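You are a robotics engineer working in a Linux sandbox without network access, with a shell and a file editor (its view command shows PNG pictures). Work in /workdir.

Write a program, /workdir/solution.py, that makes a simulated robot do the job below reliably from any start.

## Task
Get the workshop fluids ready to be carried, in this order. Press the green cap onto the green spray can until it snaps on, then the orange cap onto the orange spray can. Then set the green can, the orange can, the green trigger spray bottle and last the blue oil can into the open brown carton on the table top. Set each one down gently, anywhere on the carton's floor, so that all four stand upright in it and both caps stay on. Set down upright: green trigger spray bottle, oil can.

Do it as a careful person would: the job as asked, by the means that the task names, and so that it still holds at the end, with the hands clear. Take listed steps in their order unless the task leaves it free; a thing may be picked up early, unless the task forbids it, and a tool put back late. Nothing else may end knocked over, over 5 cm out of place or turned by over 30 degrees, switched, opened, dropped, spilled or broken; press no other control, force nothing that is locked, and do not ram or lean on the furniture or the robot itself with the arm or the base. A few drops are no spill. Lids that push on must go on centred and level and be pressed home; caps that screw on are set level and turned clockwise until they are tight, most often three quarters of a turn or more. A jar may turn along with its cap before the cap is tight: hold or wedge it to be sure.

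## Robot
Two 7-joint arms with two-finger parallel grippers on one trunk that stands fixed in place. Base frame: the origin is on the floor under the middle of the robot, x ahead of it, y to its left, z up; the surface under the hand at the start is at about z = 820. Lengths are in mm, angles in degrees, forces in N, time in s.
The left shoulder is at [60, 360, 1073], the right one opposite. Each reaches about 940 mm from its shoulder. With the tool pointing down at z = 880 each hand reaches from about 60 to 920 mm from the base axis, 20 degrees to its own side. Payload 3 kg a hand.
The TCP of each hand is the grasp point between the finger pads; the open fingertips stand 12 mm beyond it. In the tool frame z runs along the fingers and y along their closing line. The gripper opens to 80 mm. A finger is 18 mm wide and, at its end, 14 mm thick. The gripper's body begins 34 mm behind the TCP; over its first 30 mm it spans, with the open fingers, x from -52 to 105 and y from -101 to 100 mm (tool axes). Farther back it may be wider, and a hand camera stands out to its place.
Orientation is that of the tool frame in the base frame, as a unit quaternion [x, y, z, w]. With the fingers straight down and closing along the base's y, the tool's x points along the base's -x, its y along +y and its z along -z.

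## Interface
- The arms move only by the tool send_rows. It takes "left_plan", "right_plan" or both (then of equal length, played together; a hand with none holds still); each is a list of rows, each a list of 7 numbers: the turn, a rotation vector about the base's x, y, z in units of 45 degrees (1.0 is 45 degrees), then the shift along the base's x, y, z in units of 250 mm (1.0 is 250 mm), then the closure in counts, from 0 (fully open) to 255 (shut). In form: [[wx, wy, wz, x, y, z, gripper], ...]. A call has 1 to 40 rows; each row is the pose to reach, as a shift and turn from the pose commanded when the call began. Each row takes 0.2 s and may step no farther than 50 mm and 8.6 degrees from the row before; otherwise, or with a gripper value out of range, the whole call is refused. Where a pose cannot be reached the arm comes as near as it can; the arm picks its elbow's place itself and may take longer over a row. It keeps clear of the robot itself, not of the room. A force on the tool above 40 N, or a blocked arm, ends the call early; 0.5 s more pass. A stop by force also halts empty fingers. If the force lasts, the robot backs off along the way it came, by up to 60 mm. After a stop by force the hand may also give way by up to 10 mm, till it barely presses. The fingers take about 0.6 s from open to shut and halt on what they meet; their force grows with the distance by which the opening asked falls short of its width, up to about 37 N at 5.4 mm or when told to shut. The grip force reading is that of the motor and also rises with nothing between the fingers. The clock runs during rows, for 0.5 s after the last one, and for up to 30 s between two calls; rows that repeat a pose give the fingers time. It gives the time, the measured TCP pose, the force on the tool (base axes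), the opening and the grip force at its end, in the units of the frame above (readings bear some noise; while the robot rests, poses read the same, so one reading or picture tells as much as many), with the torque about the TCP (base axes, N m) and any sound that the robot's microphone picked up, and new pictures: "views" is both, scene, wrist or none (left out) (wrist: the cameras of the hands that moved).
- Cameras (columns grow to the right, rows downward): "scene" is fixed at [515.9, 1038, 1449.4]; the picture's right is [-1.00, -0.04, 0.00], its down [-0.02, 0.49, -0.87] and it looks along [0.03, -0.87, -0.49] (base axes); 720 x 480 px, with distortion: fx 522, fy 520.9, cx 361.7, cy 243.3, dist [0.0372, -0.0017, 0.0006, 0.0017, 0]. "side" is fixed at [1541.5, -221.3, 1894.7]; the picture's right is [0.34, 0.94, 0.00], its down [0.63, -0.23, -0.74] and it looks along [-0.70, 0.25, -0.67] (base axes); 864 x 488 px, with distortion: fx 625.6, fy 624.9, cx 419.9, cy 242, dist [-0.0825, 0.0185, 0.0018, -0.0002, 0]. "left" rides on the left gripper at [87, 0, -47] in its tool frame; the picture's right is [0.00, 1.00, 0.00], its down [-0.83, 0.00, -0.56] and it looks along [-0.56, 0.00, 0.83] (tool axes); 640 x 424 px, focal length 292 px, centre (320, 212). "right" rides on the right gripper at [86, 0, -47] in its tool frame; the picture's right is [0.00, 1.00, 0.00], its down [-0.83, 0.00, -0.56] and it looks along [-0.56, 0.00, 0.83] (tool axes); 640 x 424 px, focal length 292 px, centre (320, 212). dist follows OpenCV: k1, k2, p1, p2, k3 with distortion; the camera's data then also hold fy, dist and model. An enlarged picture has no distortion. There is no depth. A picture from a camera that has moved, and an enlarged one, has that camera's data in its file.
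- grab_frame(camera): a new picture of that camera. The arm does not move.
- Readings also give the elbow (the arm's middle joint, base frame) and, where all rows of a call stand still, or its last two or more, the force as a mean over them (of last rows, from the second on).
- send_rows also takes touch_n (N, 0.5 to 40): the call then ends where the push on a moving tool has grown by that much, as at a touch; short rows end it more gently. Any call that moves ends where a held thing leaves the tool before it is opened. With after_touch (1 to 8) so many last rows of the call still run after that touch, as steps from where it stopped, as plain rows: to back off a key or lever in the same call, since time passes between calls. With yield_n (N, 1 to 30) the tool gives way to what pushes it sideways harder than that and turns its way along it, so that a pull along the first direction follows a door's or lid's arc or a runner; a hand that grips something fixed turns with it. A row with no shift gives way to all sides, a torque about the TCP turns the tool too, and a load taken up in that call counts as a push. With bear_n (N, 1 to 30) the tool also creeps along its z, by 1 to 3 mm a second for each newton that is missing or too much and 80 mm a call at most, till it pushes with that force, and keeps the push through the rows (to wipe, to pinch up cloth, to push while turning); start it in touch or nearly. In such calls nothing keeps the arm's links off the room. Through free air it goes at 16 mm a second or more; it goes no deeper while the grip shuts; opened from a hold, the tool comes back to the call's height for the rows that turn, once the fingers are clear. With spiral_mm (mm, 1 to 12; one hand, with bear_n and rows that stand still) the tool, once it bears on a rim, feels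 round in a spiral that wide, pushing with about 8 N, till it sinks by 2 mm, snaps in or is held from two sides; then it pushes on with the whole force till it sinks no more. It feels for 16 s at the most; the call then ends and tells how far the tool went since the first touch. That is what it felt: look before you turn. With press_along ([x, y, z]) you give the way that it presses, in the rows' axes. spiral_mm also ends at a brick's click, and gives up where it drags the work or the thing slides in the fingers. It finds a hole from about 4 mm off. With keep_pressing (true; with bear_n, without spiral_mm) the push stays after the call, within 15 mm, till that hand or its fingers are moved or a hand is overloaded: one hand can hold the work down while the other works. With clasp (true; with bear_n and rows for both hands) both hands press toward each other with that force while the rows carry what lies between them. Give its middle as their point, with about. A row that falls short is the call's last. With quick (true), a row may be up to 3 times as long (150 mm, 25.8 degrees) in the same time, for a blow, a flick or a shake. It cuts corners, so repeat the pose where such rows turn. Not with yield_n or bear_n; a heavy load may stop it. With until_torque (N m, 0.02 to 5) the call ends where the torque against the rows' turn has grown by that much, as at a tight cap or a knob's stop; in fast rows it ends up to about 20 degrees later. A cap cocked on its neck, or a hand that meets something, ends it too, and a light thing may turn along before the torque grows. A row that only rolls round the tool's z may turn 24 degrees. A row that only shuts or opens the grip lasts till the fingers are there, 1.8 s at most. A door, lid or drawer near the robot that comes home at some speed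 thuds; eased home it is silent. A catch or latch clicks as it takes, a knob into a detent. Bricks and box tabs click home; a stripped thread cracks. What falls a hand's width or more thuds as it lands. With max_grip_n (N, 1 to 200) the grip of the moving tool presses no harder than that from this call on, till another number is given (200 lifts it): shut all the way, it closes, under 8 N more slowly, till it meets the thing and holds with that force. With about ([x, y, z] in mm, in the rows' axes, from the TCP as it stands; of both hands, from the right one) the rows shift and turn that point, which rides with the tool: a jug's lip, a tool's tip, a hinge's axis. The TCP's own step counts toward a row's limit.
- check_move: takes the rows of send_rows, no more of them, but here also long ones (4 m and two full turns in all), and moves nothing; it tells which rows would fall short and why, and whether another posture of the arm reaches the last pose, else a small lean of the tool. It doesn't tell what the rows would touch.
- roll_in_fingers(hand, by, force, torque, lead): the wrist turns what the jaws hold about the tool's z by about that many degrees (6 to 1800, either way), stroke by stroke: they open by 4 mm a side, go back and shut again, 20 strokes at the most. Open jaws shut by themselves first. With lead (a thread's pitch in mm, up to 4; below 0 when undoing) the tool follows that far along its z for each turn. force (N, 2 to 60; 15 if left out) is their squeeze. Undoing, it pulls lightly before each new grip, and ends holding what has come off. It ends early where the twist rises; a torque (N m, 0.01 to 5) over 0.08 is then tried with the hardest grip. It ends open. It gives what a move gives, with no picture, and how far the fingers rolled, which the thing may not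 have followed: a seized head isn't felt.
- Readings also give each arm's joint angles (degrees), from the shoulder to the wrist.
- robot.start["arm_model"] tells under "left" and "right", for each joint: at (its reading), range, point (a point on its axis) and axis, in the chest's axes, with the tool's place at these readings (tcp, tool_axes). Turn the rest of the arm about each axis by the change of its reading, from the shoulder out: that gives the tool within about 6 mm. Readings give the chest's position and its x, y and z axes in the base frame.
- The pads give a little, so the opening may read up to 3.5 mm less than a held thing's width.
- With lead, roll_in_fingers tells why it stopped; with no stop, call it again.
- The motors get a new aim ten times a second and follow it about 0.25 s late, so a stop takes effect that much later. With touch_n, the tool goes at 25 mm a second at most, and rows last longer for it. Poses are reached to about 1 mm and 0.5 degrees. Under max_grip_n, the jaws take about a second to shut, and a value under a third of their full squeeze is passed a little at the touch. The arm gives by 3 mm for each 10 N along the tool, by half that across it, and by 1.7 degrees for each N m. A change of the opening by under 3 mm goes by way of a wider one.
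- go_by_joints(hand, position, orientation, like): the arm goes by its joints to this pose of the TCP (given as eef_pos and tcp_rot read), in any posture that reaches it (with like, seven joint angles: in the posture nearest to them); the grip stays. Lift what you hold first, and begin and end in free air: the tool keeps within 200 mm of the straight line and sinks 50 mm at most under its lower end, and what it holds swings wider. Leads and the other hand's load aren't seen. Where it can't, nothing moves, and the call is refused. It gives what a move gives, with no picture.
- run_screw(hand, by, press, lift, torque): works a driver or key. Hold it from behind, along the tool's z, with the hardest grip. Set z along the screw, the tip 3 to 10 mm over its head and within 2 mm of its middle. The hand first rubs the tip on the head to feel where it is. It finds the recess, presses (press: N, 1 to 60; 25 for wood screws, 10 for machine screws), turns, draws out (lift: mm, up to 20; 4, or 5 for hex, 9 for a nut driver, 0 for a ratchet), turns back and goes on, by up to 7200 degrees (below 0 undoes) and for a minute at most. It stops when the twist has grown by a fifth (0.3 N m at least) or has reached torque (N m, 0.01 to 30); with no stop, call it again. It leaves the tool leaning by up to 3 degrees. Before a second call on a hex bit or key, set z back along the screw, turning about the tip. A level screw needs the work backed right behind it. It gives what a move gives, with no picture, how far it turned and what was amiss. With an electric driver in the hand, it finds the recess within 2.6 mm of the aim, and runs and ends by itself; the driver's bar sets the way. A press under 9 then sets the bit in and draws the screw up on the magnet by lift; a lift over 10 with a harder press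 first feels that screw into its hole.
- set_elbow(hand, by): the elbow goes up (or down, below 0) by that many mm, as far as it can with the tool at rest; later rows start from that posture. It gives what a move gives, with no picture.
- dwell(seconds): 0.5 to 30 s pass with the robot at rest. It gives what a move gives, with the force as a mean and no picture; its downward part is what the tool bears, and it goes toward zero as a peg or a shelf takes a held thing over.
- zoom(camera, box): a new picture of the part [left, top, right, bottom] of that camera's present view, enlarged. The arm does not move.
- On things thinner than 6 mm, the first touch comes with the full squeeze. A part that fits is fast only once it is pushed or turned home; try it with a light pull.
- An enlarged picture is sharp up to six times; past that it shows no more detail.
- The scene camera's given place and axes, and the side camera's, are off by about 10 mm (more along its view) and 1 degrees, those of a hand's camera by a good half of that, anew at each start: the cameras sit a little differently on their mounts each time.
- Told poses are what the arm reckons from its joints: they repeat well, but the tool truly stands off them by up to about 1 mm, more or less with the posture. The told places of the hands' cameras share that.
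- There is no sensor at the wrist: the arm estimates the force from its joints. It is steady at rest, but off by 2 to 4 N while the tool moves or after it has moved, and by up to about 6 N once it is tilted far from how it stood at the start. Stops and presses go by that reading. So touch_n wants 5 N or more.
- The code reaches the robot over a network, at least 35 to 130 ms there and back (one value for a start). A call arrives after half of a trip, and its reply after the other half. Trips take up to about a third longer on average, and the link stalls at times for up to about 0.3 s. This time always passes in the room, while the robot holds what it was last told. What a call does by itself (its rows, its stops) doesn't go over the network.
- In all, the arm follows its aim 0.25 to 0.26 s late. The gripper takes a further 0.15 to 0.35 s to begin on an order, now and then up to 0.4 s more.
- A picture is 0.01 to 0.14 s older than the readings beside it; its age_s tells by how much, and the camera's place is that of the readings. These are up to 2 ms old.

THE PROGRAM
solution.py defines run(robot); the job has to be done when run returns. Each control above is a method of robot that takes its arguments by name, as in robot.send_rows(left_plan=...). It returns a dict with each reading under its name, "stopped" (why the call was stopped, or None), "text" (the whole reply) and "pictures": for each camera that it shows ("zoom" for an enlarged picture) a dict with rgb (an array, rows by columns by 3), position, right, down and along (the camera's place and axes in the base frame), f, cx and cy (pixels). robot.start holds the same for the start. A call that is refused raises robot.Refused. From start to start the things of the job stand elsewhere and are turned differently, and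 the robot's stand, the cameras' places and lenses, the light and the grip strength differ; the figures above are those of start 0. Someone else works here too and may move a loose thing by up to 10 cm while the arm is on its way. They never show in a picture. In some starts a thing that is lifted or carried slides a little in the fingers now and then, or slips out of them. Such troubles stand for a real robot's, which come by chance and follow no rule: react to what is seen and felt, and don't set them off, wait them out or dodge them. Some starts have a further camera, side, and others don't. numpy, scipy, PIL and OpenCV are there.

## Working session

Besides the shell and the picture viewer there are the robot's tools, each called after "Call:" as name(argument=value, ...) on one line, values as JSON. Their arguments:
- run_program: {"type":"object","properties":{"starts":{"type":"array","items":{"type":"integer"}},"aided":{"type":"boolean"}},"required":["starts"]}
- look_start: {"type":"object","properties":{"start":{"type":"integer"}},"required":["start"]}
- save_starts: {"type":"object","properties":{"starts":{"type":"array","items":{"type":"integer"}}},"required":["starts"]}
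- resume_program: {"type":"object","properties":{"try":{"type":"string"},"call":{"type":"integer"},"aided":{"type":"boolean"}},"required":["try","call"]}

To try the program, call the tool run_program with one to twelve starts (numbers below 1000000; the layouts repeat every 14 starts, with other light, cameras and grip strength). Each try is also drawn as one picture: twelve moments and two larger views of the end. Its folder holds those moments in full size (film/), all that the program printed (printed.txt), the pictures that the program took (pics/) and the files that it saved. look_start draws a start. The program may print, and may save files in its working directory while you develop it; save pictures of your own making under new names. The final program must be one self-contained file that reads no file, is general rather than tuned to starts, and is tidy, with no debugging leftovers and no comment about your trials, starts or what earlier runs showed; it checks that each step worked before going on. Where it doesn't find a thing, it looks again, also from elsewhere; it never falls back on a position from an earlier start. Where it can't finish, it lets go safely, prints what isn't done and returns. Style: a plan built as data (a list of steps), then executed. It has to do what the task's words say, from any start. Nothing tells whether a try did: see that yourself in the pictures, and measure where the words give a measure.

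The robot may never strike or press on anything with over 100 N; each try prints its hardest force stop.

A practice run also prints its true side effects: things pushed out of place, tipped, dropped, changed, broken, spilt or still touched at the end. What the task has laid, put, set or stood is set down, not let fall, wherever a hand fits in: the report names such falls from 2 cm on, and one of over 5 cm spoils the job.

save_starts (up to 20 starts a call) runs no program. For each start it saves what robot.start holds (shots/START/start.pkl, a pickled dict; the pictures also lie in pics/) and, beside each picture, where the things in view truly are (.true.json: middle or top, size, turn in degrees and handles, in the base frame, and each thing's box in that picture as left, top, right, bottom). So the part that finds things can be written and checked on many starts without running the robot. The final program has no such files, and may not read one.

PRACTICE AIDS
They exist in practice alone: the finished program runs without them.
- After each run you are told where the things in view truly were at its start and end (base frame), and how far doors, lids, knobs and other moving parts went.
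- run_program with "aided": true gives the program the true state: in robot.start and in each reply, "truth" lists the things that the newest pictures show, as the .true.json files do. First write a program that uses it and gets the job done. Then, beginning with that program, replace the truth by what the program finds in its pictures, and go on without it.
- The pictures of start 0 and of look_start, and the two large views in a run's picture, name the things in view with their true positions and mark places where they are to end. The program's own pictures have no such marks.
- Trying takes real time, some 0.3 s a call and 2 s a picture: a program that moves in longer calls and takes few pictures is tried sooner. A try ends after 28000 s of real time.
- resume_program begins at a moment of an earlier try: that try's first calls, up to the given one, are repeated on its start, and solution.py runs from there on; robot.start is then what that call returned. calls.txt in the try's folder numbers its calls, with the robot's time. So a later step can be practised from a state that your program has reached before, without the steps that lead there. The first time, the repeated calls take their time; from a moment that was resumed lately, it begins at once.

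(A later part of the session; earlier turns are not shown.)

```bash
cd /workdir; cat parts/p9_job.py
```

```text
# ---------------------------------------------------------------- the job

# Poses of the left hand; the right hand takes their mirror images.
PARK = (400, 470, 1250, -50, 18)
SURVEY = [[(590, 200, 1230, -15, -24), (620, 230, 1280, 60, -20), (450, 330, 1300, 0, -15),
           (600, 420, 1280, -80, -15), (680, 300, 1220, -165, -5)],
          [(720, 230, 1200, -30, -5), (560, 560, 1220, 10, -10), (380, 420, 1250, 30, -35)]]
ROUNDS = 24
PATIENCE = 5    # how often the same trouble may come

Step = namedtuple("Step", "words action is_done name")


def mirrored(pose, hand):
    return np.array(pose, float) * [1, SIDES[hand], 1, SIDES[hand], 1]


class Job:
    """Carries out a plan. After any trouble it frees its hands, surveys the bench and goes on with what is left."""

    def __init__(self, robot):
        self.planner = Planner(robot.start)
        self.arms = Arms(robot, self.planner)
        self.scene = Scene(robot, self.arms)
        self.aim = None
        self.left = []

    def execute(self, plan):
        self.left, troubles = list(plan), []
        for _ in range(ROUNDS):
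            try:
                self.free_hands()
                self.survey()
                self.left = [step for step in plan if not step.is_done(self, step.name)]
                if not self.left:
                    break
                if not any(self.make_room(thing) for thing in self.strays()):
                    self.work()
            except Trouble as trouble:
                print("trouble:", trouble)
                troubles.append(str(trouble))
                self.planner.setbacks += [self.aim.pose] if self.aim else []
                self.aim = None
                if troubles.count(str(trouble)) == PATIENCE:
                    break
        for ending in (self.free_hands, self.lower_and_open, self.free_hands, self.park):
            try:
                ending()
            except Trouble as trouble:
                print("trouble:", trouble)
        for step in self.left:
            print("not done:", step.words)

    def work(self):
        while self.left:
            step = self.left[0]
            step.action(self, step.name)
            print("done:", step.words)
            self.left.pop(0)
            self.scene.doubted.clear()

    # ---- looking around

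    def survey(self):
        """Looks at the bench from more and more places till all things are found."""
        scene = self.scene
        if scene.things:
            self.park()
        views = [scene.look(hand) for hand in SIDES]
        for poses in SURVEY:
            for pose in poses:
                if stopped := self.arms.glide({hand: mirrored(pose, hand) for hand in SIDES}):
                    raise Trouble(f"the survey was stopped: {stopped}")
                views += [scene.look(hand) for hand in SIDES]
            for camera in () if scene.things else scene.cameras.values():
                calibrate(camera, [view for view in views if view.camera is camera])
            bench = Bench(views)
            missing = scene.locate(bench)
            if not missing:
                places = bench.bare_places(thing for thing in scene.others() if not thing.is_upright)
                self.planner.note_bench([place for place in places if not in_carton(place, scene.things["carton"])])
                return
        raise Trouble("cannot find the " + " and the ".join(missing))

    # ---- moving about

    def go(self, hand, goal):
        load = self.scene.load if hand == self.scene.holder else None
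        way = self.planner.route(hand, self.arms.pose(hand), goal, load, obstacles(self.scene.others()))
        if way is None:
            raise Trouble(f"the {hand} hand has no free way")
        self.arms.follow(hand, way, STEADY if load else FAST)

    def park(self, hands=tuple(SIDES)):
        for hand in hands:
            if np.abs(self.arms.pose(hand) - mirrored(PARK, hand)).max() > 10:
                self.go(hand, mirrored(PARK, hand))

    def approach(self, option, pose):
        """Brings the hand to a pose above an option, with the other hand out of the way."""
        self.park([other_hand(option.hand)])
        self.aim = option
        self.go(option.hand, pose)

    def descend(self, hand, pose):
        """Goes down through what should be free air."""
        if self.arms.feel_down(hand, pose, 8):
            raise Trouble(f"the {hand} hand touched something on its way down")

    # ---- taking and letting go

    def take(self, planned, pick):
        scene, arms, hand, name = self.scene, self.arms, pick.hand, planned.name

        def pose():
            thing = scene.things[name]
            turn = replace(thing, axes=thing.axes @ planned.axes.T).yaw
            return np.r_[thing.to_base(planned.to_local(pick.pose[:3])), pick.pose[3] + turn, pick.pose[4]]

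        self.approach(pick, raised(pose(), HOVER))
        scene.confirm(name, [scene.look(hand)])
        arms.follow(hand, [raised(pose(), HOVER - 15)], 20)
        self.descend(hand, pose())
        scene.confirm(name, [scene.look(hand)], if_in_sight=True)
        if np.abs(pose() - arms.pose(hand)).max() > 3:
            self.descend(hand, pose())
        width = arms.grip(hand, SHUT)
        thing, (place, axes) = scene.things[name], arms.frame(hand)
        if abs(width - (CAP_HEIGHT if by_its_ends(thing.seen_from(place, axes)) else thing.kind.width)) > 7:
            raise Trouble(f"the {name} is not in the fingers as it should be")
        scene.hold(hand, replace(thing, place=thing.place + axes[:, 1] * dot(place - pose()[:3], axes[:, 1])))
        arms.follow(hand, [raised(arms.pose(hand), 30)], 12)

    def set_down(self, foot, yaw, tilt=0):
        """Lowers the load from above this place till it is felt to rest, and returns it as it rests."""
        scene, arms, hand = self.scene, self.arms, self.scene.holder
        pose = pose_over(scene.load, foot, yaw, tilt)
        arms.follow(hand, [np.r_[pose[:2], arms.pose(hand)[2], pose[3:]]], 20)
        for force in (6, 9):
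            touched = arms.feel_down(hand, raised(pose, -25), force)
            if arms.pose(hand)[2] < pose[2] + 6:
                break
        else:
            scene.refit_load(scene.look(hand))
        thing = scene.held()
        if not touched or thing.bottom > foot[2] + 15:
            raise Trouble(f"the {thing.name} does not come to rest")
        thing = thing if tilt else replace(thing, axes=about_z(thing.yaw))
        return replace(thing, place=thing.place + (foot[2] - thing.bottom) * UP)

    def let_go(self, thing):
        """Opens the fingers, draws the hand away and checks that the thing rests as it should."""
        scene, arms, hand = self.scene, self.arms, self.scene.holder
        arms.grip(hand, 0)
        scene.release()
        scene.things[thing.name] = thing
        pose = arms.pose(hand)
        if abs(pose[4]) > 70:
            pose[:3] -= 40 * tool_axes(pose)[:, 2]
        arms.follow(hand, [pose, raised(pose, HOVER)], 20)
        scene.confirm(thing.name, [scene.look(hand)], if_in_sight=True)

    # ---- putting things right

    def free_hands(self):
        """Lifts the hands out from among the things, and sets aside what they still hold."""
        scene, arms = self.scene, self.arms
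        if scene.load and not arms.closure[scene.holder]:
            scene.release()
        for hand in SIDES:
            if hand != scene.holder and arms.width(hand) < OPEN - 5:
                arms.grip(hand, 0)
            pose = arms.pose(hand)
            lifts = np.arange(20, TABLE + (400 if hand == scene.holder else 320) - pose[2], 20)
            lifts = [lift for lift in lifts if lift < HOVER or np.isfinite(self.planner.arms[hand].strain(raised(pose, lift)))]
            if lifts:
                arms.glide({hand: raised(pose, lifts[-1])}, 20)
        if scene.load:
            self.set_aside()

    def set_aside(self):
        """Rests the load on a bare place of the bench."""
        scene = self.scene
        spot = self.planner.rest(scene.holder, scene.load, scene.others())
        if not spot:
            raise Trouble(f"there is no room for the {scene.load.name}")
        there = carried_to(scene.load, spot.pose)
        self.approach(spot, raised(spot.pose, HOVER))
        scene.refit_load(scene.look(spot.hand))
        tilt = min(there.kind.tilts, key=lambda tilt: abs(tilt - there.tilt))
        self.let_go(self.set_down(np.r_[there.place[:2], TABLE], spot.pose[3], tilt))

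    def move_aside(self, thing):
        """Moves a thing to a bare place, turning it up if it has toppled. Tells whether there was a way to."""
        picks = self.planner.clearing_picks(thing, self.scene.others(thing.name))
        if picks:
            self.take(thing, picks[0])
            self.set_aside()
        return bool(picks)

    def make_room(self, thing):
        """Moves a thing aside or, if it is hemmed in, the nearest neighbour. Tells whether there was a way to."""
        scene = self.scene
        gaps = {other.name: np.linalg.norm((other.middle - thing.middle)[:2]) for other in scene.others("carton")}
        crowd = [name for name in sorted(gaps, key=gaps.get) if gaps[name] < 220]
        return (bool(self.planner.picks(thing, obstacles(scene.others(*crowd))))
                and any(self.move_aside(scene.things[name]) for name in crowd))

    def strays(self):
        """The things that have toppled, or that are in the carton before their turn."""
        scene = self.scene
        return [thing for thing in scene.others("carton") if not thing.is_upright
                or in_carton(thing.place, scene.things["carton"]) and thing.name not in scene.packed + [self.left[0].name]]

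    def choose(self, options, thing):
        """The best option for a thing. If there is none, room is made for the next try."""
        if options:
            return options[0]
        self.make_room(thing)
        raise Trouble(f"no hand has a way to work on the {thing.name}")

    def lower_and_open(self):
        """The last resort with a load: it goes straight down till it touches."""
        hand = self.scene.holder
        if hand:
            pose = self.arms.pose(hand)
            self.arms.feel_down(hand, raised(pose, TABLE - pose[2]), 8)
            self.arms.grip(hand, 0)

    # ---- the two kinds of step

    def is_capped(self, name):
        return name in self.scene.snapped

    def cap(self, name):
        scene, arms = self.scene, self.arms
        cap, can, others = scene.things[CAPS[name]], scene.things[name], scene.others(CAPS[name], name)
        can_is_ready = self.planner.can_be_capped(can, others)
        picks = self.planner.cap_picks(cap, can, others) if can_is_ready and cap.is_upright else []
        self.take(cap, self.choose(picks, cap if can_is_ready else can))
        hand = scene.holder
        press = self.planner.press(hand, upright_grasp(scene.load), can, obstacles(scene.others(name)))
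        if not press:
            raise Trouble(f"the {name} is out of reach in this grasp")

        def seat(above):
            return pose_over(scene.load, scene.things[name].place + (CAP_SEAT + above) * UP, press.pose[3])

        self.approach(press, past_the_cap(seat(0)))
        for close in (False, True):
            view = scene.look(hand)
            scene.confirm_load(view)
            scene.confirm(name, [view], if_in_sight=close)
            arms.settle(hand, seat(42))
        for force, depth in ((6, 15), (20, 30), (28, 40)):
            arms.feel_down(hand, seat(-depth), force)
            if arms.heard("snap"):
                scene.snapped.add(name)
                return self.let_go(replace(scene.things[name], kind=CAPPED[name]))
            if arms.pose(hand)[2] > seat(26)[2] and force > 6:
                break
        raise Trouble(f"the {cap.name} did not snap on")

    def is_packed(self, name):
        thing = self.scene.things[name]
        return name in self.scene.packed and thing.is_upright and in_carton(thing.place, self.scene.things["carton"])

    def pack(self, name):
        scene = self.scene
        names = [step.name for step in self.left if step.action is Job.pack]
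        things, carton = [scene.things[one] for one in names], scene.things["carton"]
        picks = [self.planner.picks(thing, obstacles(scene.others(*names[:k + 1]))) if thing.is_upright else []
                 for k, thing in enumerate(things)]
        spot = self.choose(self.planner.layouts(things, picks, carton, scene.others("carton", *names)), things[0])
        self.take(things[0], next(pick for pick in picks[0] if pick[1:3] == spot[1:3]))
        self.approach(spot, raised(spot.pose, CARRY))
        views = [scene.look(spot.hand), scene.look(other_hand(spot.hand))]
        scene.confirm_load(views[0])
        scene.confirm("carton", views)
        foot = scene.things["carton"].to_base(carton.to_local(standing_at(things[0], spot).place))
        thing = self.set_down(foot, spot.pose[3])
        scene.packed.append(name)
        self.let_go(thing)


PLAN = [
    Step("press the green cap onto the green can", Job.cap, Job.is_capped, "green can"),
    Step("press the orange cap onto the orange can", Job.cap, Job.is_capped, "orange can"),
    Step("set the green can into the carton", Job.pack, Job.is_packed, "green can"),
    Step("set the orange can into the carton", Job.pack, Job.is_packed, "orange can"),
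    Step("set the spray bottle into the carton", Job.pack, Job.is_packed, "spray bottle"),
    Step("set the oil can into the carton", Job.pack, Job.is_packed, "oil can"),
]


def run(robot):
    Job(robot).execute(PLAN)
```

```bash
cd /workdir; cat parts/p3_arm.py parts/p4_plan.py
```

```text
# ---------------------------------------------------------------- the arms

# Balls that cover the wrist and the forearm, which bows out to one side: the share of the way
# from the wrist to the elbow, and the offset to that side.
FOREARM = [(0, 15), (0, 85), (0.2, 30), (0.2, 75), (0.4, 40), (0.6, 0)]
FOREARM_RADIUS = 70.0


def hand_solids(opening):
    """The fingers, the gripper's body, its camera and the wrist, in the tool frame."""
    half = opening / 2
    solids = [solid((-24, 24), (-102, 102), (-62, -34), 12), solid((-31, 31), (-103, 103), (-112, -62), 15),
              solid((-53, 110), (-19, 19), (-100, -43)), solid((-44, 44), (-104, 104), (-152, -108), 35),
              drum(48, -260, -150)]
    for side in (1, -1):
        solids.append(solid((-10, 10), sorted((side * half, side * (half + 16))), (-12, 12)))
        solids.append(solid((-11, 11), sorted((side * half, side * (half + 27))), (-34, -12)))
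    return solids


class Kinematics:
    """Judges tool poses by the posture that one arm needs for them, with its elbow up."""

    def __init__(self, start, hand):
        model = start["arm_model"][hand]
        point, axis = np.array(model["point"]), np.array(model["axis"])
        self.side = SIDES[hand]
        self.shoulder = start["chest position"] + point[1] @ np.array(start["chest axes"])
        self.upper = np.linalg.norm(point[3] - point[1])
        self.fore = np.linalg.norm(point[4] - point[3])
        self.skew = np.arccos(abs(dot(unit(point[4] - point[3]), axis[4])))
        self.offset = np.linalg.norm(np.cross(model["tcp"] - point[5], axis[6]))
        self.length = abs(dot(model["tcp"] - point[5], axis[6]))
        self.roll_range = model["range"][6]

    def heading(self, place):
        d = np.asarray(place)[..., :2] - self.shoulder[:2]
        return np.degrees(np.arctan2(d[..., 1], d[..., 0]))

    def posture(self, poses):
        """Balls that cover the wrist and forearm, the arm's stretch and the three wrist angles."""
        poses = np.asarray(poses, float)
        axes = tool_axes(poses)
        along = axes[..., 2]
        flange = poses[..., :3] - self.length * along
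        forearm = unit((flange - self.shoulder) * [1, 1, 0])
        for _ in range(6):
            out = unit(forearm - dot(forearm, along)[..., None] * along)
            wrist = flange - self.offset * out
            span = wrist - self.shoulder
            stretch = np.linalg.norm(span, axis=-1)
            ahead = unit(span * [1, 1, 0])
            cosine = (stretch ** 2 + self.fore ** 2 - self.upper ** 2) / (2 * stretch * self.fore)
            slope = (np.arcsin(span[..., 2] / stretch) - np.arccos(np.clip(cosine, -1, 1)))[..., None]
            elbow = wrist - self.fore * (ahead * np.cos(slope) + UP * np.sin(slope))
            forearm = ahead * np.cos(slope - self.skew) + UP * np.sin(slope - self.skew)
        bend = np.degrees(np.arccos(np.clip(dot(forearm, along), -1, 1)))
        hinge = unit(np.cross(forearm, along))
        twist = np.degrees(np.arccos(np.clip(dot(hinge, np.cross(UP, ahead)), -1, 1)))
        rough = poses[..., 3] - self.heading(poses)
        exact = np.degrees(np.arctan2(-dot(out, axes[..., 1]), -dot(out, axes[..., 0])))
        balls = np.stack([wrist + share * (elbow - wrist) - bulge * self.side * hinge
                          for share, bulge in FOREARM], -2)
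        return balls, stretch, twist, bend, self.side * (rough + wrap(exact - rough))

    def strain(self, poses):
        """0 for a comfortable pose, growing toward the arm's limits and infinite beyond them."""
        _, stretch, twist, bend, roll = self.posture(poses)
        room = np.stack([(self.upper + self.fore - 5 - stretch) / 60, (stretch - 235) / 110,
                         (bend - 14) / 25, (160 - bend) / 25, (110 - twist) / 50,
                         (roll - self.roll_range[0] - 10) / 30, (self.roll_range[1] - 10 - roll) / 30])
        used = np.clip(1 - room, 0, 1)
        return np.where((room > 0).all(0), (used ** 2 + 3 * used ** 16).sum(0), np.inf)

    def clearance(self, poses, opening, points):
        """The gap between the points and the hand, wrist and forearm in each pose."""
        poses = np.reshape(poses, (-1, 5))
        gaps = clearance(hand_solids(opening), poses[:, :3], tool_axes(poses), points)
        balls = self.posture(poses)[0]
        gaps = np.minimum(gaps, balls[..., 2].min(1) - FOREARM_RADIUS - TABLE)
        for i, j in np.argwhere(balls[..., 2] < np.max(points[:, 2], initial=0) + 110):
            gaps[i] = min(gaps[i], np.linalg.norm(points - balls[i, j], axis=1).min() - FOREARM_RADIUS)
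        return gaps

# ---------------------------------------------------------------- motion planning

Option = namedtuple("Option", "cost hand grasp pose")
Stage = namedtuple("Stage", "options cells height clashes")
NO_OPTION = Option(np.inf, None, None, None)

OPEN = 80.0
HOVER = 85.0
CARRY = CARTON_HEIGHT + 28
LEAST_GAP = 6.0
WALL_GAP = 15.0
CROSSING = 260.0    # how far a hand may go over to the other arm's side
CLASH = 100.0
RISES = (0, 45, 95, 145)
YAW_STEPS = np.arange(0, 360, 15)
HAND_CLOUD = solid_points(hand_solids(OPEN))


def cheapest_first(options):
    return sorted(options, key=lambda option: option.cost)


def crowding(gap):
    """The cost of a gap: nothing when it is wide, infinite when it is too narrow."""
    return np.where(gap >= LEAST_GAP, 3 * (np.maximum(30 - gap, 0) / 24) ** 2, np.inf)


def carried(load, poses):
    """The place and axes at each tool pose of a load, which is a thing given in the tool frame."""
    axes = tool_axes(poses)
    return poses[..., :3] + axes @ load.place, axes @ load.axes


def carried_to(load, pose):
    return Thing(load.name, load.kind, *carried(load, np.asarray(pose, float)))


def taken(thing, pose):
    return thing.seen_from(pose[:3], tool_axes(pose))


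def by_its_ends(load):
    return abs(load.axes[1, 2]) > 0.7


def upright_grasp(load):
    """The grasp in which the load stands upright."""
    lean = 90 if by_its_ends(load) else np.degrees(np.arctan2(-load.axes[0, 2], -load.axes[2, 2]))
    upright = carried_to(load, [0, 0, 0, 0, lean])
    return Grasp(-upright.place[2], None if load.kind.round else -upright.yaw, lean)


def pose_over(load, foot, yaw, tilt=0):
    """The tool pose with this yaw that rests the load at this place, upright or with this tilt."""
    lean = upright_grasp(load).lean
    pose = np.array([0, 0, 0, yaw, lean - np.copysign(tilt, lean)])
    there = carried_to(load, pose)
    pose[:3] = foot - [*there.place[:2], there.bottom if tilt else there.place[2]]
    return pose


def ways_to_take(thing):
    grasps = thing.kind.grasps if thing.is_upright else thing.kind.rescues
    return [(hand, grasp) for hand in SIDES for grasp in grasps if grasp.yaw is None or not thing.is_round]


def grip_poses(thing, grasp):
    """The tool poses that take a resting thing in this grasp, with the closing line level."""
    if thing.is_round:
        yaws = np.arange(0, 360, 5)
    elif thing.is_upright:
        yaws = [thing.yaw + grasp.yaw]
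    else:
        yaws = [np.degrees(np.arctan2(thing.axes[1, 2], thing.axes[0, 2])) + 180 * (grasp.lean < 0) + (grasp.yaw or 0)]
    lean = grasp.lean - np.copysign(thing.tilt, grasp.lean)
    poses = np.array([(*thing.to_base(grasp.height * UP), yaw, lean) for yaw in yaws])
    poses[:, :3] -= grasp.short * tool_axes(poses)[..., 2]
    return poses


def past_the_cap(pose):
    """A pose above that of a press, from which the camera sees the can past the held cap."""
    return raised(pose, HOVER) + [*(about_z(pose[3]) @ [max(20 - pose[4], 0), 0, 0]), 0, 0]


def hand_points(pose):
    return pose[:3] + HAND_CLOUD @ tool_axes(pose).T


def standing_at(thing, option):
    """The thing as it stands when the tool is at this option's pose."""
    return replace(thing, place=option.pose[:3] - option.grasp.height * UP,
                   axes=about_z(option.pose[3] - (option.grasp.yaw or 0)))


class FloorPlan:
    """Maps over the carton's floor that give the distance to the nearest of some points."""
    CELL = 4.0
    HALF = CARTON_HALF + 70

    def __init__(self, carton):
        self.carton = carton
        self.shape = tuple(np.int32(2 * self.HALF / self.CELL) + 1)

    def cells(self, points):
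        return np.int32(np.round((self.carton.to_local(points)[..., :2] + self.HALF) / self.CELL))

    def distances(self, points):
        cells = self.cells(points)
        free = np.ones(self.shape, np.uint8)
        free[tuple(cells[((cells >= 0) & (cells < self.shape)).all(1)].T)] = 0
        return np.minimum(cv2.distanceTransform(free, cv2.DIST_L2, 5) * self.CELL, 99)


class Planner:
    """Chooses grasps, places in the carton and routes that the arms reach and that touch nothing."""

    def __init__(self, start):
        self.arms = {hand: Kinematics(start, hand) for hand in SIDES}
        self.bare_places, self.known_ways = [], {}
        self.setbacks = []    # poses on the way to which something went wrong

    def note_bench(self, bare_places):
        self.bare_places, self.known_ways = bare_places, {}

    def reachable(self, hand, poses, lift):
        """Those of these poses, alike in height and lean, that can be reached straight from above, with their costs."""
        arm = self.arms[hand]
        if hand_points(poses[0])[:, 2].min() < TABLE + LEAST_GAP:
            return poses[:0], []
        poses = np.concatenate([np.c_[poses[:, :3], wrap(poses[:, 3]) + winding, poses[:, 4]] for winding in (-360, 0, 360)])
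        costs = arm.strain(poses) + arm.strain(raised(poses, lift)) + np.abs(poses[:, 4]) / 60
        crossing = np.maximum(-arm.side * poses[:, 1], 0)
        costs += np.abs(poses[:, 3] - arm.heading(poses)) / 500 + np.where(crossing < CROSSING, crossing / 300, np.inf)
        for setback in self.setbacks:
            costs += 2 * (np.abs(poses - setback) < [25, 25, 25, 25, 10]).all(1)
        return poses[np.isfinite(costs)], costs[np.isfinite(costs)]

    def reaches(self, hand, grasp, poses, points, lift):
        """Options for those of these poses that the hand can come to, the best first."""
        poses, costs = self.reachable(hand, poses, lift)
        if not len(poses):
            return []
        costs = costs + crowding(self.arms[hand].clearance(poses, OPEN, points))
        return [Option(costs[i], hand, grasp, poses[i]) for i in np.argsort(costs) if np.isfinite(costs[i])]

    def picks(self, thing, points, ways=None):
        """The best option for each hand and grasp that can take the thing."""
        found = (self.reaches(hand, grasp, grip_poses(thing, grasp), points, CARRY)
                 for hand, grasp in (ways_to_take(thing) if ways is None else ways))
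        return [options[0] for options in found if options]

    def press(self, hand, grasp, can, points):
        """The best option for pressing a cap that is held in this grasp onto the can, or None."""
        arm, best = self.arms[hand], NO_OPTION
        for option in self.reaches(hand, grasp, raised(grip_poses(can, grasp), CAP_SEAT), points, HOVER):
            view = past_the_cap(option.pose)
            cost = option.cost + arm.strain(view) / 2
            if cost < best.cost - 0.05 and arm.clearance(view, 66, points)[0] > 1.5 * LEAST_GAP:
                best = option._replace(cost=cost)
        return best if best.hand else None

    def can_be_capped(self, can, others):
        points = obstacles(others)
        return can.is_upright and any(self.press(hand, grasp, can, points) for grasp in cap_grasps(0) for hand in SIDES)

    def rest(self, hand, load, others, below=270):
        """The best option for setting a load on the bench, as upright as the grasp allows, or None."""
        lean = abs(upright_grasp(load).lean)
        least = 90 * int((lean + 25) // 90) if load.name in CANS else 0
        options = (self.rest_tilted(hand, load, others, tilt) for tilt in load.kind.tilts if least <= tilt < below)
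        return next(filter(None, options), None)

    def rest_tilted(self, hand, load, others, tilt):
        """The best place near its goal for a load with this tilt. If it is to lie, it must be possible to turn it up."""
        arm, points, grasp, options = self.arms[hand], obstacles(others), upright_grasp(load), []
        goal = next(other.place for other in others if other.name == CANS.get(load.name, "carton"))
        poses = np.array([pose_over(load, 0 * UP, yaw, tilt) for yaw in YAW_STEPS])
        for place in self.bare_places:
            room = np.linalg.norm((points - place)[:, :2], axis=1).min()
            drawback = 3 * ramp(room, 220, 40) + np.linalg.norm(place - goal) / 250 + tilt
            options += [Option(cost + drawback, hand, grasp, pose)
                        for pose, cost in zip(*self.reachable(hand, poses + [*place, 0, 0], HOVER))]
        best = NO_OPTION
        for option in cheapest_first(options)[:600]:
            if option.cost < best.cost - 0.3:
                there = carried_to(load, option.pose)
                cost = option.cost + crowding(min(arm.clearance(option.pose, OPEN, points)[0],
                                                  clearance(load.kind.solids, there.place, there.axes, points)[0]))
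                if cost < best.cost and tilt:
                    picks = self.picks(there, points, self.ways_up(there, others, tilt))
                    cost += min((pick.cost for pick in picks), default=np.inf) / 2
                if cost < best.cost:
                    best = option._replace(cost=cost)
        return best if best.hand else None

    def ways_up(self, thing, others, tilt):
        """The hands and grasps with which a thing that lies with this tilt can be rested with less."""
        if (thing.name, tilt) not in self.known_ways:
            self.known_ways[thing.name, tilt] = [
                (hand, grasp) for hand, grasp in ways_to_take(thing)
                if self.rest(hand, taken(thing, grip_poses(thing, grasp)[0]), others, tilt)]
        return self.known_ways[thing.name, tilt]

    def clearing_picks(self, thing, others):
        """Options for taking a thing so that the same hand can then rest it on the bench, the best first."""
        options = []
        for pick in self.picks(thing, obstacles(others)):
            if rest := self.rest(pick.hand, taken(thing, pick.pose), others):
                lever = np.linalg.norm((pick.pose[:3] - thing.middle)[:2])
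                options.append(pick._replace(cost=pick.cost + rest.cost + lever / 60))
        return cheapest_first(options)

    def cap_picks(self, cap, can, others):
        """Options for taking a cap so that the same hand can then press it on, the best first."""
        options, around_can = [], obstacles(others)
        for pick in self.picks(cap, obstacles(others + [can])):
            if press := self.press(pick.hand, pick.grasp, can, around_can):
                options.append(pick._replace(cost=pick.cost + press.cost + abs(pick.grasp.lean) / 40))
        return cheapest_first(options)

    def spots(self, thing, picks, carton, standing):
        """The best option for each place and turn in which the thing can be stood in the carton."""
        room = CARTON_HALF - CARTON_WALL
        cloud = thing.kind.cloud
        grid = np.array(list(itertools.product(np.linspace(0, 1, 9), np.linspace(0, 1, 3))))
        feet = {}
        for turn in YAW_STEPS:
            turned = (cloud @ about_z(turn if thing.kind.grasps[0].yaw is not None else 0).T)
            low = turned[turned[:, 2] < CARTON_HEIGHT + 10, :2]
            first, last = WALL_GAP - room - low.min(0), room - WALL_GAP - low.max(0)
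            spots = first + grid * (last - first)
            feet[turn] = carton.to_base(np.c_[spots, np.full(len(spots), CARTON_WALL)])
        options = []
        for pick in picks:
            grasp = pick.grasp
            poses = np.array([(*foot + grasp.height * UP, carton.yaw + turn + (grasp.yaw or 0), grasp.lean)
                              for turn in YAW_STEPS for foot in feet[turn]])
            options += [Option(pick.cost + cost, pick.hand, grasp, pose)
                        for pose, cost in zip(*self.reachable(pick.hand, poses, CARRY))]

        contents, everything = obstacles(standing), obstacles(standing + [carton])
        best, squeeze = {}, {}
        for option in cheapest_first(options):
            there = standing_at(thing, option)
            key = (*there.place.round(), 0 if option.grasp.yaw is None else round(there.yaw - carton.yaw) % 360)
            if key not in squeeze:
                overhang = (np.abs(carton.to_local(there.to_base(cloud))[:, :2]) - room).max()
                gap = clearance(thing.kind.solids, there.place, there.axes, contents)[0]
                squeeze[key] = float(crowding(gap - 2)) + max(overhang, 0) / 25
            cost, to_beat = option.cost + squeeze[key], best[key].cost if key in best else np.inf
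            if cost < to_beat - 0.1:
                cost += crowding(self.arms[option.hand].clearance(option.pose, OPEN, everything)[0])
                if cost < to_beat:
                    best[key] = option._replace(cost=cost)
        return cheapest_first(best.values())

    def layouts(self, things, picks, carton, standing):
        """Options for the first of these things that leave room for the later ones, the best first.

        A later thing claims the room that it and the hand need at its spot and where it is taken from.
        A beam search chooses spots for all, so that the earlier things stand clear of those claims.
        """
        plan, stages = FloorPlan(carton), []
        for k, (thing, its_picks) in enumerate(zip(things, picks)):
            options = self.spots(thing, its_picks, carton, standing + things[k + 1:])
            if not options:
                if not stages:
                    return []
                continue
            placed = [standing_at(thing, option) for option in options]
            clashes = [np.empty((len(stage.options), len(options)), np.float32) for stage in stages]
            top = TABLE + 10 + max((stage.height for stage in stages), default=0)
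            at_pick = {pick[1:3]: hand_points(pick.pose) for pick in its_picks}
            for i, (there, option) in enumerate(zip(placed, options) if stages else ()):
                points = np.concatenate([there.to_base(thing.kind.cloud), hand_points(option.pose),
                                         at_pick[option[1:3]]])
                distances = plan.distances(points[points[:, 2] < top])
                for stage, clash in zip(stages, clashes):
                    clash[:, i] = np.minimum(crowding(distances[stage.cells].min(1) - 4), CLASH)
            for stage, clash in zip(stages, clashes):
                stage.clashes.append(clash)
            outline = cv2.convexHull(np.float32(thing.kind.cloud[:, :2]))[:, 0]
            outline = np.concatenate([np.c_[k * outline, np.zeros(len(outline))] for k in (1, 0.5)])
            cells = np.clip([plan.cells(there.to_base(outline)) for there in placed], 0, np.array(plan.shape) - 1)
            stages.append(Stage(options, (cells[..., 0], cells[..., 1]), thing.kind.cloud[:, 2].max(), []))

        beam = [(0.0, None, [np.float32([option.cost for option in stage.options]) for stage in stages])]
        for stage in stages:
            grown = []
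            for total, first, (costs, *later) in beam:
                bounds = total + costs + sum((rest + clash).min(1) for rest, clash in zip(later, stage.clashes))
                for i in np.argsort(bounds)[:40 if first is None else 12]:
                    grown.append((bounds[i], total + costs[i], first or stage.options[i],
                                  [rest + clash[i] for rest, clash in zip(later, stage.clashes)]))
            beam = [branch[1:] for branch in sorted(grown, key=lambda branch: branch[0])[:300]]
        return list({id(first): first for _, first, _ in beam}.values())

    def route(self, hand, start, goal, load, points):
        """Waypoints up from the start, across and down to the goal, or None if there is no free way."""
        arm = self.arms[hand]
        floors = [TABLE + CARRY + max(25, pose[2] - carried_to(load, pose).bottom if load else 0)
                  for pose in (start, goal)]
        safe = max(floors)
        heights = [{floor, *(safe + rise for rise in RISES)} for floor in floors]

        def gaps(poses):
            gap = arm.clearance(poses, load.kind.width if load else OPEN, points)
            if load:
                gap = np.minimum(gap, clearance(load.kind.solids, *carried(load, poses), points))
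            return gap

        across = np.cross(UP, unit((goal[:3] - start[:3]) * [1, 1, 0]))
        inward = unit((arm.shoulder - (start[:3] + goal[:3]) / 2) * [1, 1, 0])
        detours = [0 * across] + [k * across for k in (70, -70, 150, -150)] + [k * inward for k in (90, 200)]
        routes = []
        for up, down, detour, crest, (share, pivot) in itertools.product(
                *heights, detours, (0, 70, 145), ((0.5, False), (0.5, True), (0.25, False), (0.75, False))):
            first, last = raised(start, max(up - start[2], 0)), raised(goal, max(down - goal[2], 0))
            via = first + share * (last - first) + [*detour, 0, 0]
            via[2] = max(via[2], safe + crest)
            middle = [np.r_[via[:3], first[3:]], np.r_[via[:3], last[3:]]] if pivot else [via]
            way = np.array([start, first, *middle, last, goal])
            length = np.linalg.norm(np.diff(way[:, :3], axis=0), axis=1).sum()
            fuss = (0.3 * np.linalg.norm(detour) + 120 * pivot + 100 * abs(share - 0.5)
                    + 5 * max(safe - min(up, down), 0))
            routes.append((length + 0.5 * way[:, 2].max() + fuss, way))
        routes = {way.round().tobytes(): way for _, way in sorted(routes, key=lambda route: route[0])}.values()
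        for wanted in (24, 12, LEAST_GAP):
            for way in routes:
                poses = sampled(way[1:-1], 22, 9)
                between = np.linalg.norm(poses[:, None] - [start, goal], axis=2).min(1) > 25
                if np.isfinite(arm.strain(poses[between])).all() and all(
                        gaps(poses[k::4]).min(initial=99) >= wanted for k in (2, 0, 1, 3)):
                    return list(way[1:])
        return None
```

```bash
cd /workdir; cat parts/p1_shapes.py parts/p2_things.py
```

```text
"""Caps two spray cans and packs them, a spray bottle and an oil can into a carton.

The hand cameras survey the bench and calibrate themselves on it. Every thing is found by
fitting a small 3D model to the pictures, and is looked at again just before it is touched.
Lengths are in mm, angles in degrees. A tool pose is (x, y, z, yaw, lean): with yaw and lean 0
the fingers point straight down and close along y; a lean swings them toward the yaw's heading.
"""
import itertools
from collections import namedtuple
from dataclasses import dataclass, field, replace
from functools import cached_property

import cv2
import numpy as np
from scipy.optimize import least_squares
from scipy.spatial import ConvexHull
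from scipy.spatial.transform import Rotation

TABLE = 820.0
UP = np.array([0.0, 0.0, 1.0])
SIDES = {"left": 1, "right": -1}


class Trouble(Exception):
    """A step did not work out."""


# ---------------------------------------------------------------- geometry

def about_z(angle):
    a = np.radians(angle)
    c, s, o = np.cos(a), np.sin(a), np.zeros_like(a)
    return np.stack([c, -s, o, s, c, o, o, o, o + 1], -1).reshape(np.shape(a) + (3, 3))


def about_y(angle):
    a = np.radians(angle)
    c, s, o = np.cos(a), np.sin(a), np.zeros_like(a)
    return np.stack([c, o, s, o, o + 1, o, -s, o, c], -1).reshape(np.shape(a) + (3, 3))


def tool_axes(pose):
    pose = np.asarray(pose, float)
    return about_z(pose[..., 3]) @ about_y(180 - pose[..., 4])


def wrap(angle):
    return (angle + 180) % 360 - 180


def unit(v):
    return v / np.maximum(np.linalg.norm(v, axis=-1, keepdims=True), 1e-9)


CORNERS = np.array(list(itertools.product((-1, 1), repeat=3)))
BALL = unit(np.array([point for point in itertools.product((-1, 0, 1), repeat=3) if any(point)]))


def dot(a, b):
    return (a * b).sum(-1)


def ramp(value, zero, one):
    return np.clip((value - zero) / (one - zero), 0, 1)


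def raised(pose, by):
    return np.asarray(pose, float) + [0, 0, by, 0, 0]


def sampled(waypoints, mm, degrees):
    """Poses along straight legs, no farther apart than the given steps."""
    poses = [np.asarray(waypoints[0], float)]
    for a, b in zip(waypoints, waypoints[1:]):
        d = np.subtract(b, a)
        count = int(np.ceil(max(np.linalg.norm(d[:3]) / mm, np.linalg.norm(d[3:]) / degrees, 1)))
        poses += [a + d * k / count for k in range(1, count + 1)]
    return np.array(poses)


def solid(x, y, z, corner=0.0):
    """A box given by three ranges, with its upright edges rounded."""
    ranges = np.array([x, y, z], float)
    return np.r_[ranges.mean(1), (ranges[:, 1] - ranges[:, 0]) / 2, corner]


def drum(radius, bottom, top):
    return solid((-radius, radius), (-radius, radius), (bottom, top), radius)


def solid_distance(solids, points):
    """Signed distance from points to the nearest of the solids."""
    best = np.inf
    for cx, cy, cz, a, b, c, corner in np.float32(solids):
        x = np.abs(points[..., 0] - cx) - a + corner
        y = np.abs(points[..., 1] - cy) - b + corner
        z = np.abs(points[..., 2] - cz) - c
        flat = np.hypot(np.maximum(x, 0), np.maximum(y, 0)) + np.minimum(np.maximum(x, y), 0) - corner
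        best = np.minimum(best, np.hypot(np.maximum(flat, 0), np.maximum(z, 0))
                          + np.minimum(np.maximum(flat, z), 0))
    return best


def solid_points(solids):
    """Points that fill the solids out to their surfaces."""
    points = []
    for box in solids:
        centre, half, corner = box[:3], box[3:6], box[6]
        axes = [np.linspace(-h, h, int(2 * h / step) + 2) for h, step in zip(half, (11, 11, 22))]
        grid = np.stack(np.meshgrid(*axes), -1).reshape(-1, 3)
        core = np.clip(grid[:, :2], corner - half[:2], half[:2] - corner)
        out = grid[:, :2] - core
        grid[:, :2] = core + unit(out) * np.minimum(np.linalg.norm(out, axis=1, keepdims=True), corner)
        points.append(centre + grid)
    return np.concatenate(points)


def clearance(solids, places, axes, points, enough=40.0):
    """The gap, up to `enough`, between the points and the solids in each of several poses."""
    places, axes = np.float32(places).reshape(-1, 3), np.float32(axes).reshape(-1, 3, 3)
    points = np.float32(points)
    low = np.min([s[:3] - s[3:6] for s in solids], 0) - enough
    high = np.max([s[:3] + s[3:6] for s in solids], 0) + enough
    gaps = np.full(len(places), enough)
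    for i, (place, turn) in enumerate(zip(places, axes)):
        local = (points - place) @ turn
        local = local[((local > low) & (local < high)).all(1)]
        if len(local):
            gaps[i] = min(enough, solid_distance(solids, local).min())
    return gaps

# ---------------------------------------------------------------- the things

class Part:
    """A convex piece of one colour."""

    def __init__(self, colour, points):
        self.colour, self.points = colour, np.asarray(points, float)
        self.hue = "grey" if colour == "white" else colour
        self.faces = np.unique(ConvexHull(self.points).equations.round(4), axis=0)
        self.centre = (self.points.min(0) + self.points.max(0)) / 2
        self.radius = np.linalg.norm(self.points - self.centre, axis=1).max()

    def depths(self, eye, rays):
        """How far along each unit ray from the eye the part begins; infinite where the ray misses it."""
        depths, toward = np.full(len(rays), np.inf), self.centre - eye
        near = np.flatnonzero(dot(toward, toward) - (rays @ toward) ** 2 < self.radius ** 2)
        if len(near):
            slopes = rays[near] @ self.faces[:, :3].T
            crossings = -(self.faces @ np.r_[eye, 1]) / np.where(slopes == 0, 1e-9, slopes)
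            enter = np.where(slopes < 0, crossings, 0).max(1)
            depths[near] = np.where(enter < np.where(slopes < 0, np.inf, crossings).min(1), enter, np.inf)
        return depths


# A grasp gives, for the upright thing, the height on its axis at which the fingers aim, the tool's yaw
# against the thing's (None on a round thing), the tool's lean, and how far the TCP stays short of the axis.
# On a lying thing the yaw turns the hand further, so that it can also take a cap by its two ends.
Grasp = namedtuple("Grasp", "height yaw lean short", defaults=[0])
# A mark is a place on a model where a hue or an edge is looked for.
Mark = namedtuple("Mark", "channel point weight tangent")


class Kind:
    """A model: parts and sharp lines for the eye, solids for keeping clear, and for the hand
    the width in the fingers, the grasps when it is upright, those when it has toppled and the tilts it can rest at."""

    def __init__(self, parts, solids, lines=(), width=0, grasps=(), rescues=(), tilts=(0, 90)):
        self.parts, self.solids, self.lines = parts, solids, lines
        self.width, self.grasps, self.rescues, self.tilts = width, grasps, rescues, tilts
        self.cloud = solid_points(solids)
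        self.round = all(box[3] == box[6] for box in solids)

    @cached_property
    def marks(self):
        """Marks along the sharp lines, and in and around the parts of each hue."""
        marks = []
        for line in self.lines:
            points = sampled(np.array(line, float), 9, 1)
            marks += [Mark("edges", (a + b) / 2, 2 / len(points) / len(self.lines), unit(b - a))
                      for a, b in itertools.pairwise(points)]
        grid = np.stack(np.meshgrid(*[np.arange(-186, 240, 12.0)] * 3), -1).reshape(-1, 3)
        grid = np.random.default_rng(0).permutation(grid[(solid_distance(self.solids, grid) < 22) & (grid[:, 2] > 0)])
        for hue in HUES:
            parts = [part for part in self.parts if part.hue == hue]
            if parts:
                gap = np.min([(grid @ part.faces[:, :3].T + part.faces[:, 3]).max(1) for part in parts], 0)
                inside, around = [part.centre for part in parts] + list(grid[gap < -1.5]), grid[(gap > 8) & (gap < 20)]
                for points, weight in ((inside[:60], 1), (around[:60], -0.7)):
                    marks += [Mark(hue, point, weight / len(points), None) for point in points]
        return marks


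HUES = ("green", "orange", "blue", "yellow", "grey")
VIVID = HUES[:4]
CAP_HEIGHT, CAP_SEAT = 45.0, 130.0
CARTON_HALF = np.array([160.0, 100.0])
CARTON_HEIGHT, CARTON_WALL = 90.0, 3.0


def lathe(colour, *rings):
    """A part from rings (height, radius) or (height, radius along x, radius along y)."""
    a = np.linspace(0, 2 * np.pi, 40, endpoint=False)
    return Part(colour, np.concatenate([
        np.stack([ring[1] * np.cos(a), ring[-1] * np.sin(a), np.full_like(a, ring[0])], 1) for ring in rings]))


def slab(colour, half_width, *outline):
    """A part from its side view, a list of (x, z)."""
    return Part(colour, np.array([(x, y, z) for x, z in outline for y in (-half_width, half_width)], float))


def strip(colour, half_width, half_thickness, *line):
    """A chain of parts along a line of (x, z)."""
    parts = []
    for a, b in itertools.pairwise(np.array(line, float)):
        n = half_thickness * unit(b - a)[::-1] * [1, -1]
        parts.append(slab(colour, half_width, a + n, a - n, b + n, b - n))
    return parts


def tube(colour, *line):
    """A chain of parts along a line of (x, z, radius)."""
    return [Part(colour, np.concatenate([[x, 0, z] + r * BALL for x, z, r in pair]))
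            for pair in itertools.pairwise(line)]


def ring(height, radius):
    return [(radius * np.cos(a), radius * np.sin(a), height) for a in np.linspace(0, 2 * np.pi, 25)]


def cap_part(colour, foot):
    return lathe(colour, (foot, 32.8), (foot + 41, 31.9), (foot + 44, 30.6), (foot + 45, 28))


def both_ways(*grasps):
    """Grasps given as (height, lean, short), leaning one way and the other."""
    return [Grasp(height, None, side * lean, short)
            for height, lean, short in grasps for side in ((1, -1) if lean else (1,))]


def cap_grasps(foot):
    return both_ways(*((foot + height, lean, 0) for height, lean in ((20, 0), (23, 15), (28, 28), (30, 34), (32, 40))))


def cap_kind(colour):
    rescues = [Grasp(31, None, 32), Grasp(30, None, -58, 6)]
    rescues += both_ways((22, 90, 7), (15, 122, 6), (14, 148, 0), (22, 165, 0), (25, 180, 0))
    rescues += [Grasp(CAP_HEIGHT / 2, yaw, lean, 21) for yaw in (90, -90) for lean in (90, 115, -115)]
    return Kind([cap_part(colour, 0)], [drum(33, 0, 46)], [], 66, cap_grasps(0), rescues, (0, 90, 180))


def can_kind(colour=None):
    body, across = lathe("label", (0.5, 32.7), (126, 32.7)), [(55, 90, 7), (85, 90, 7), (110, 90, 7), (17, 119, 7)]
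    flanks = [[(0, y, 1), (0, y, 126)] for y in (-35, 35)]
    if colour:
        return Kind([body, lathe("metal", (126, 32.1), (130, 31.8)), cap_part(colour, CAP_SEAT)],
                    [drum(33, 0, 176)], flanks, 66, cap_grasps(CAP_SEAT), both_ways(*across, (160, 58, 6)))
    dome = lathe("metal", (126, 32), (130, 31), (135, 28.7), (141, 25.5), (146, 20), (150, 16.5))
    return Kind([body, dome, lathe("plastic", (151, 8), (160.5, 8), (161.5, 7))],
                [drum(33, 0, 140), drum(18, 0, 162)], [ring(1, 32.5), ring(127, 32), ring(149, 16.5), *flanks],
                66, both_ways((116, 62, 6)), both_ways(*across, (116, 62, 6)))


def bottle_kind():
    parts = [lathe("green", (0, 39, 24), (5, 41, 26), (19, 41, 26)), lathe("label", (19, 41, 26), (63, 41, 26)),
             lathe("green", (63, 41, 26), (76, 41, 26), (90, 37, 24), (100, 32, 22), (133, 14, 14)),
             lathe("green", (133, 13.5), (160, 13.5)), lathe("yellow", (160, 16.5), (181, 16.5)),
             lathe("yellow", (181, 11), (192, 11)),
             slab("white", 11.5, (-46, 223.5), (-11, 222.5), (-11, 192), (-46, 202)),
             slab("white", 11.5, (-11, 222.5), (22, 221.5), (31, 214.5), (39, 183), (33, 180), (-11, 192)),
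             slab("yellow", 8, (-59, 222), (-46, 222), (-46, 206), (-59, 206)),
             *strip("yellow", 5, 4.5, (-36, 199), (-43, 172), (-41, 156))]
    grasps = [Grasp(height, yaw, side * lean) for yaw, side in ((0, -1), (180, 1))
              for height, lean in ((197, 0), (200, -12), (200, 15), (201, 30), (203, 42))]
    solids = [solid((-42, 42), (-27, 27), (0, 115), 20), solid((-59, 40), (-15, 15), (0, 225))]
    rescues = [Grasp(140, None, lean, short) for lean, short in ((88, 2), (-88, 2), (75, 2), (-75, 2), (98, 5), (-100, 2))]
    return Kind(parts, solids, [], 28, grasps, rescues, (0, 95))


def oil_can_kind():
    parts = [lathe("blue", (0, 37), (3, 38.5), (68, 38.5), (97, 17)), lathe("brass", (97, 19.5), (110, 19.5), (115, 9)),
             lathe("brass", (115, 8.5), (131, 8.5)),
             *tube("brass", (-4, 133, 4.3), (-11, 147, 4.3), (-20, 159, 4.1), (-30, 168.5, 4), (-42, 176, 3.8),
                   (-56, 181, 3.6), (-78, 183.5, 3.2), (-100, 184, 2.7), (-121, 182, 2.2)),
             *strip("metal", 6.2, 0.8, (9, 128), (27, 132), (45, 128), (60, 121)),
             *strip("blue", 6, 1, (19, 107), (45, 104), (58, 99), (63, 85), (63, 35), (55, 25), (39, 18))]
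    solids = [drum(39, 0, 85), drum(24, 0, 115), solid((-10, 65), (-8, 8), (0, 134)),
              solid((-45, 0), (-5, 5), (130, 180)), solid((-123, -40), (-5, 5), (170, 187))]
    grasps = [Grasp(131, yaw, side * lean) for yaw, side in ((0, -1), (180, 1)) for lean in (21, 30, 38)]
    return Kind(parts, solids, [[(-60, 0, 183), (-120, 0, 183)]], 17, grasps)


def carton_kind():
    (a, b), t, height = CARTON_HALF, CARTON_WALL, (0, CARTON_HEIGHT)
    walls = [solid((-a, a), (b - t, b), height), solid((-a, a), (-b, t - b), height),
             solid((a - t, a), (-b, b), height), solid((-a, t - a), (-b, b), height)]
    rim = [(x * (a - t / 2), y * (b - t / 2), CARTON_HEIGHT) for x, y in ((1, 1), (-1, 1), (-1, -1), (1, -1), (1, 1))]
    return Kind([Part("brown", wall[:3] + wall[3:6] * CORNERS) for wall in walls], walls, [rim])


CAPS = {"green can": "green cap", "orange can": "orange cap"}
CANS = {cap: can for can, cap in CAPS.items()}
BARE_CAN = can_kind()
CAPPED = {"green can": can_kind("green"), "orange can": can_kind("orange")}
KINDS = {"carton": carton_kind(), "spray bottle": bottle_kind(), "oil can": oil_can_kind(),
         "green can": BARE_CAN, "orange can": BARE_CAN,
         "green cap": cap_kind("green"), "orange cap": cap_kind("orange")}


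@dataclass
class Thing:
    """A thing with the middle of its foot at `place`."""
    name: str
    kind: Kind = field(repr=False)
    place: np.ndarray
    axes: np.ndarray = field(repr=False)

    @property
    def yaw(self):
        return np.degrees(np.arctan2(self.axes[1, 0] - self.axes[0, 1], self.axes[0, 0] + self.axes[1, 1]))

    @property
    def tilt(self):
        return np.degrees(np.arccos(np.clip(self.axes[2, 2], -1, 1)))

    @property
    def is_upright(self):
        return self.tilt < 45

    @property
    def middle(self):
        return self.to_base(self.kind.cloud.mean(0))

    @property
    def bottom(self):
        return self.to_base(self.kind.cloud)[:, 2].min()

    @property
    def is_round(self):
        return bool(self.kind.round and abs(self.axes[2, 2]) > 0.99)

    def moved(self, step):
        """The thing after a shift and a turn (a rotation vector) about its middle."""
        turn = Rotation.from_rotvec(step[3:], degrees=True).as_matrix()
        return replace(self, place=self.middle + step[:3] + turn @ (self.place - self.middle), axes=turn @ self.axes)

    def seen_from(self, place, axes):
        return replace(self, place=(self.place - place) @ axes, axes=axes.T @ self.axes)

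    def to_base(self, points):
        return self.place + points @ self.axes.T

    def to_local(self, points):
        return (points - self.place) @ self.axes

    def obstacle(self):
        """Points that fill the thing and the space under it, which a hand from above cannot enter."""
        points = (self.to_base(self.kind.cloud)[None] - np.arange(0, 200, 22)[:, None, None] * UP).reshape(-1, 3)
        points = points[points[:, 2] > TABLE]
        return points[np.unique(np.floor(points / (5, 5, 20)), axis=0, return_index=True)[1]]


def obstacles(things):
    return np.concatenate([thing.obstacle() for thing in things] + [np.empty((0, 3))])


def in_carton(place, carton):
    return bool((np.abs(carton.to_local(place)[:2]) < CARTON_HALF - 15).all())
```

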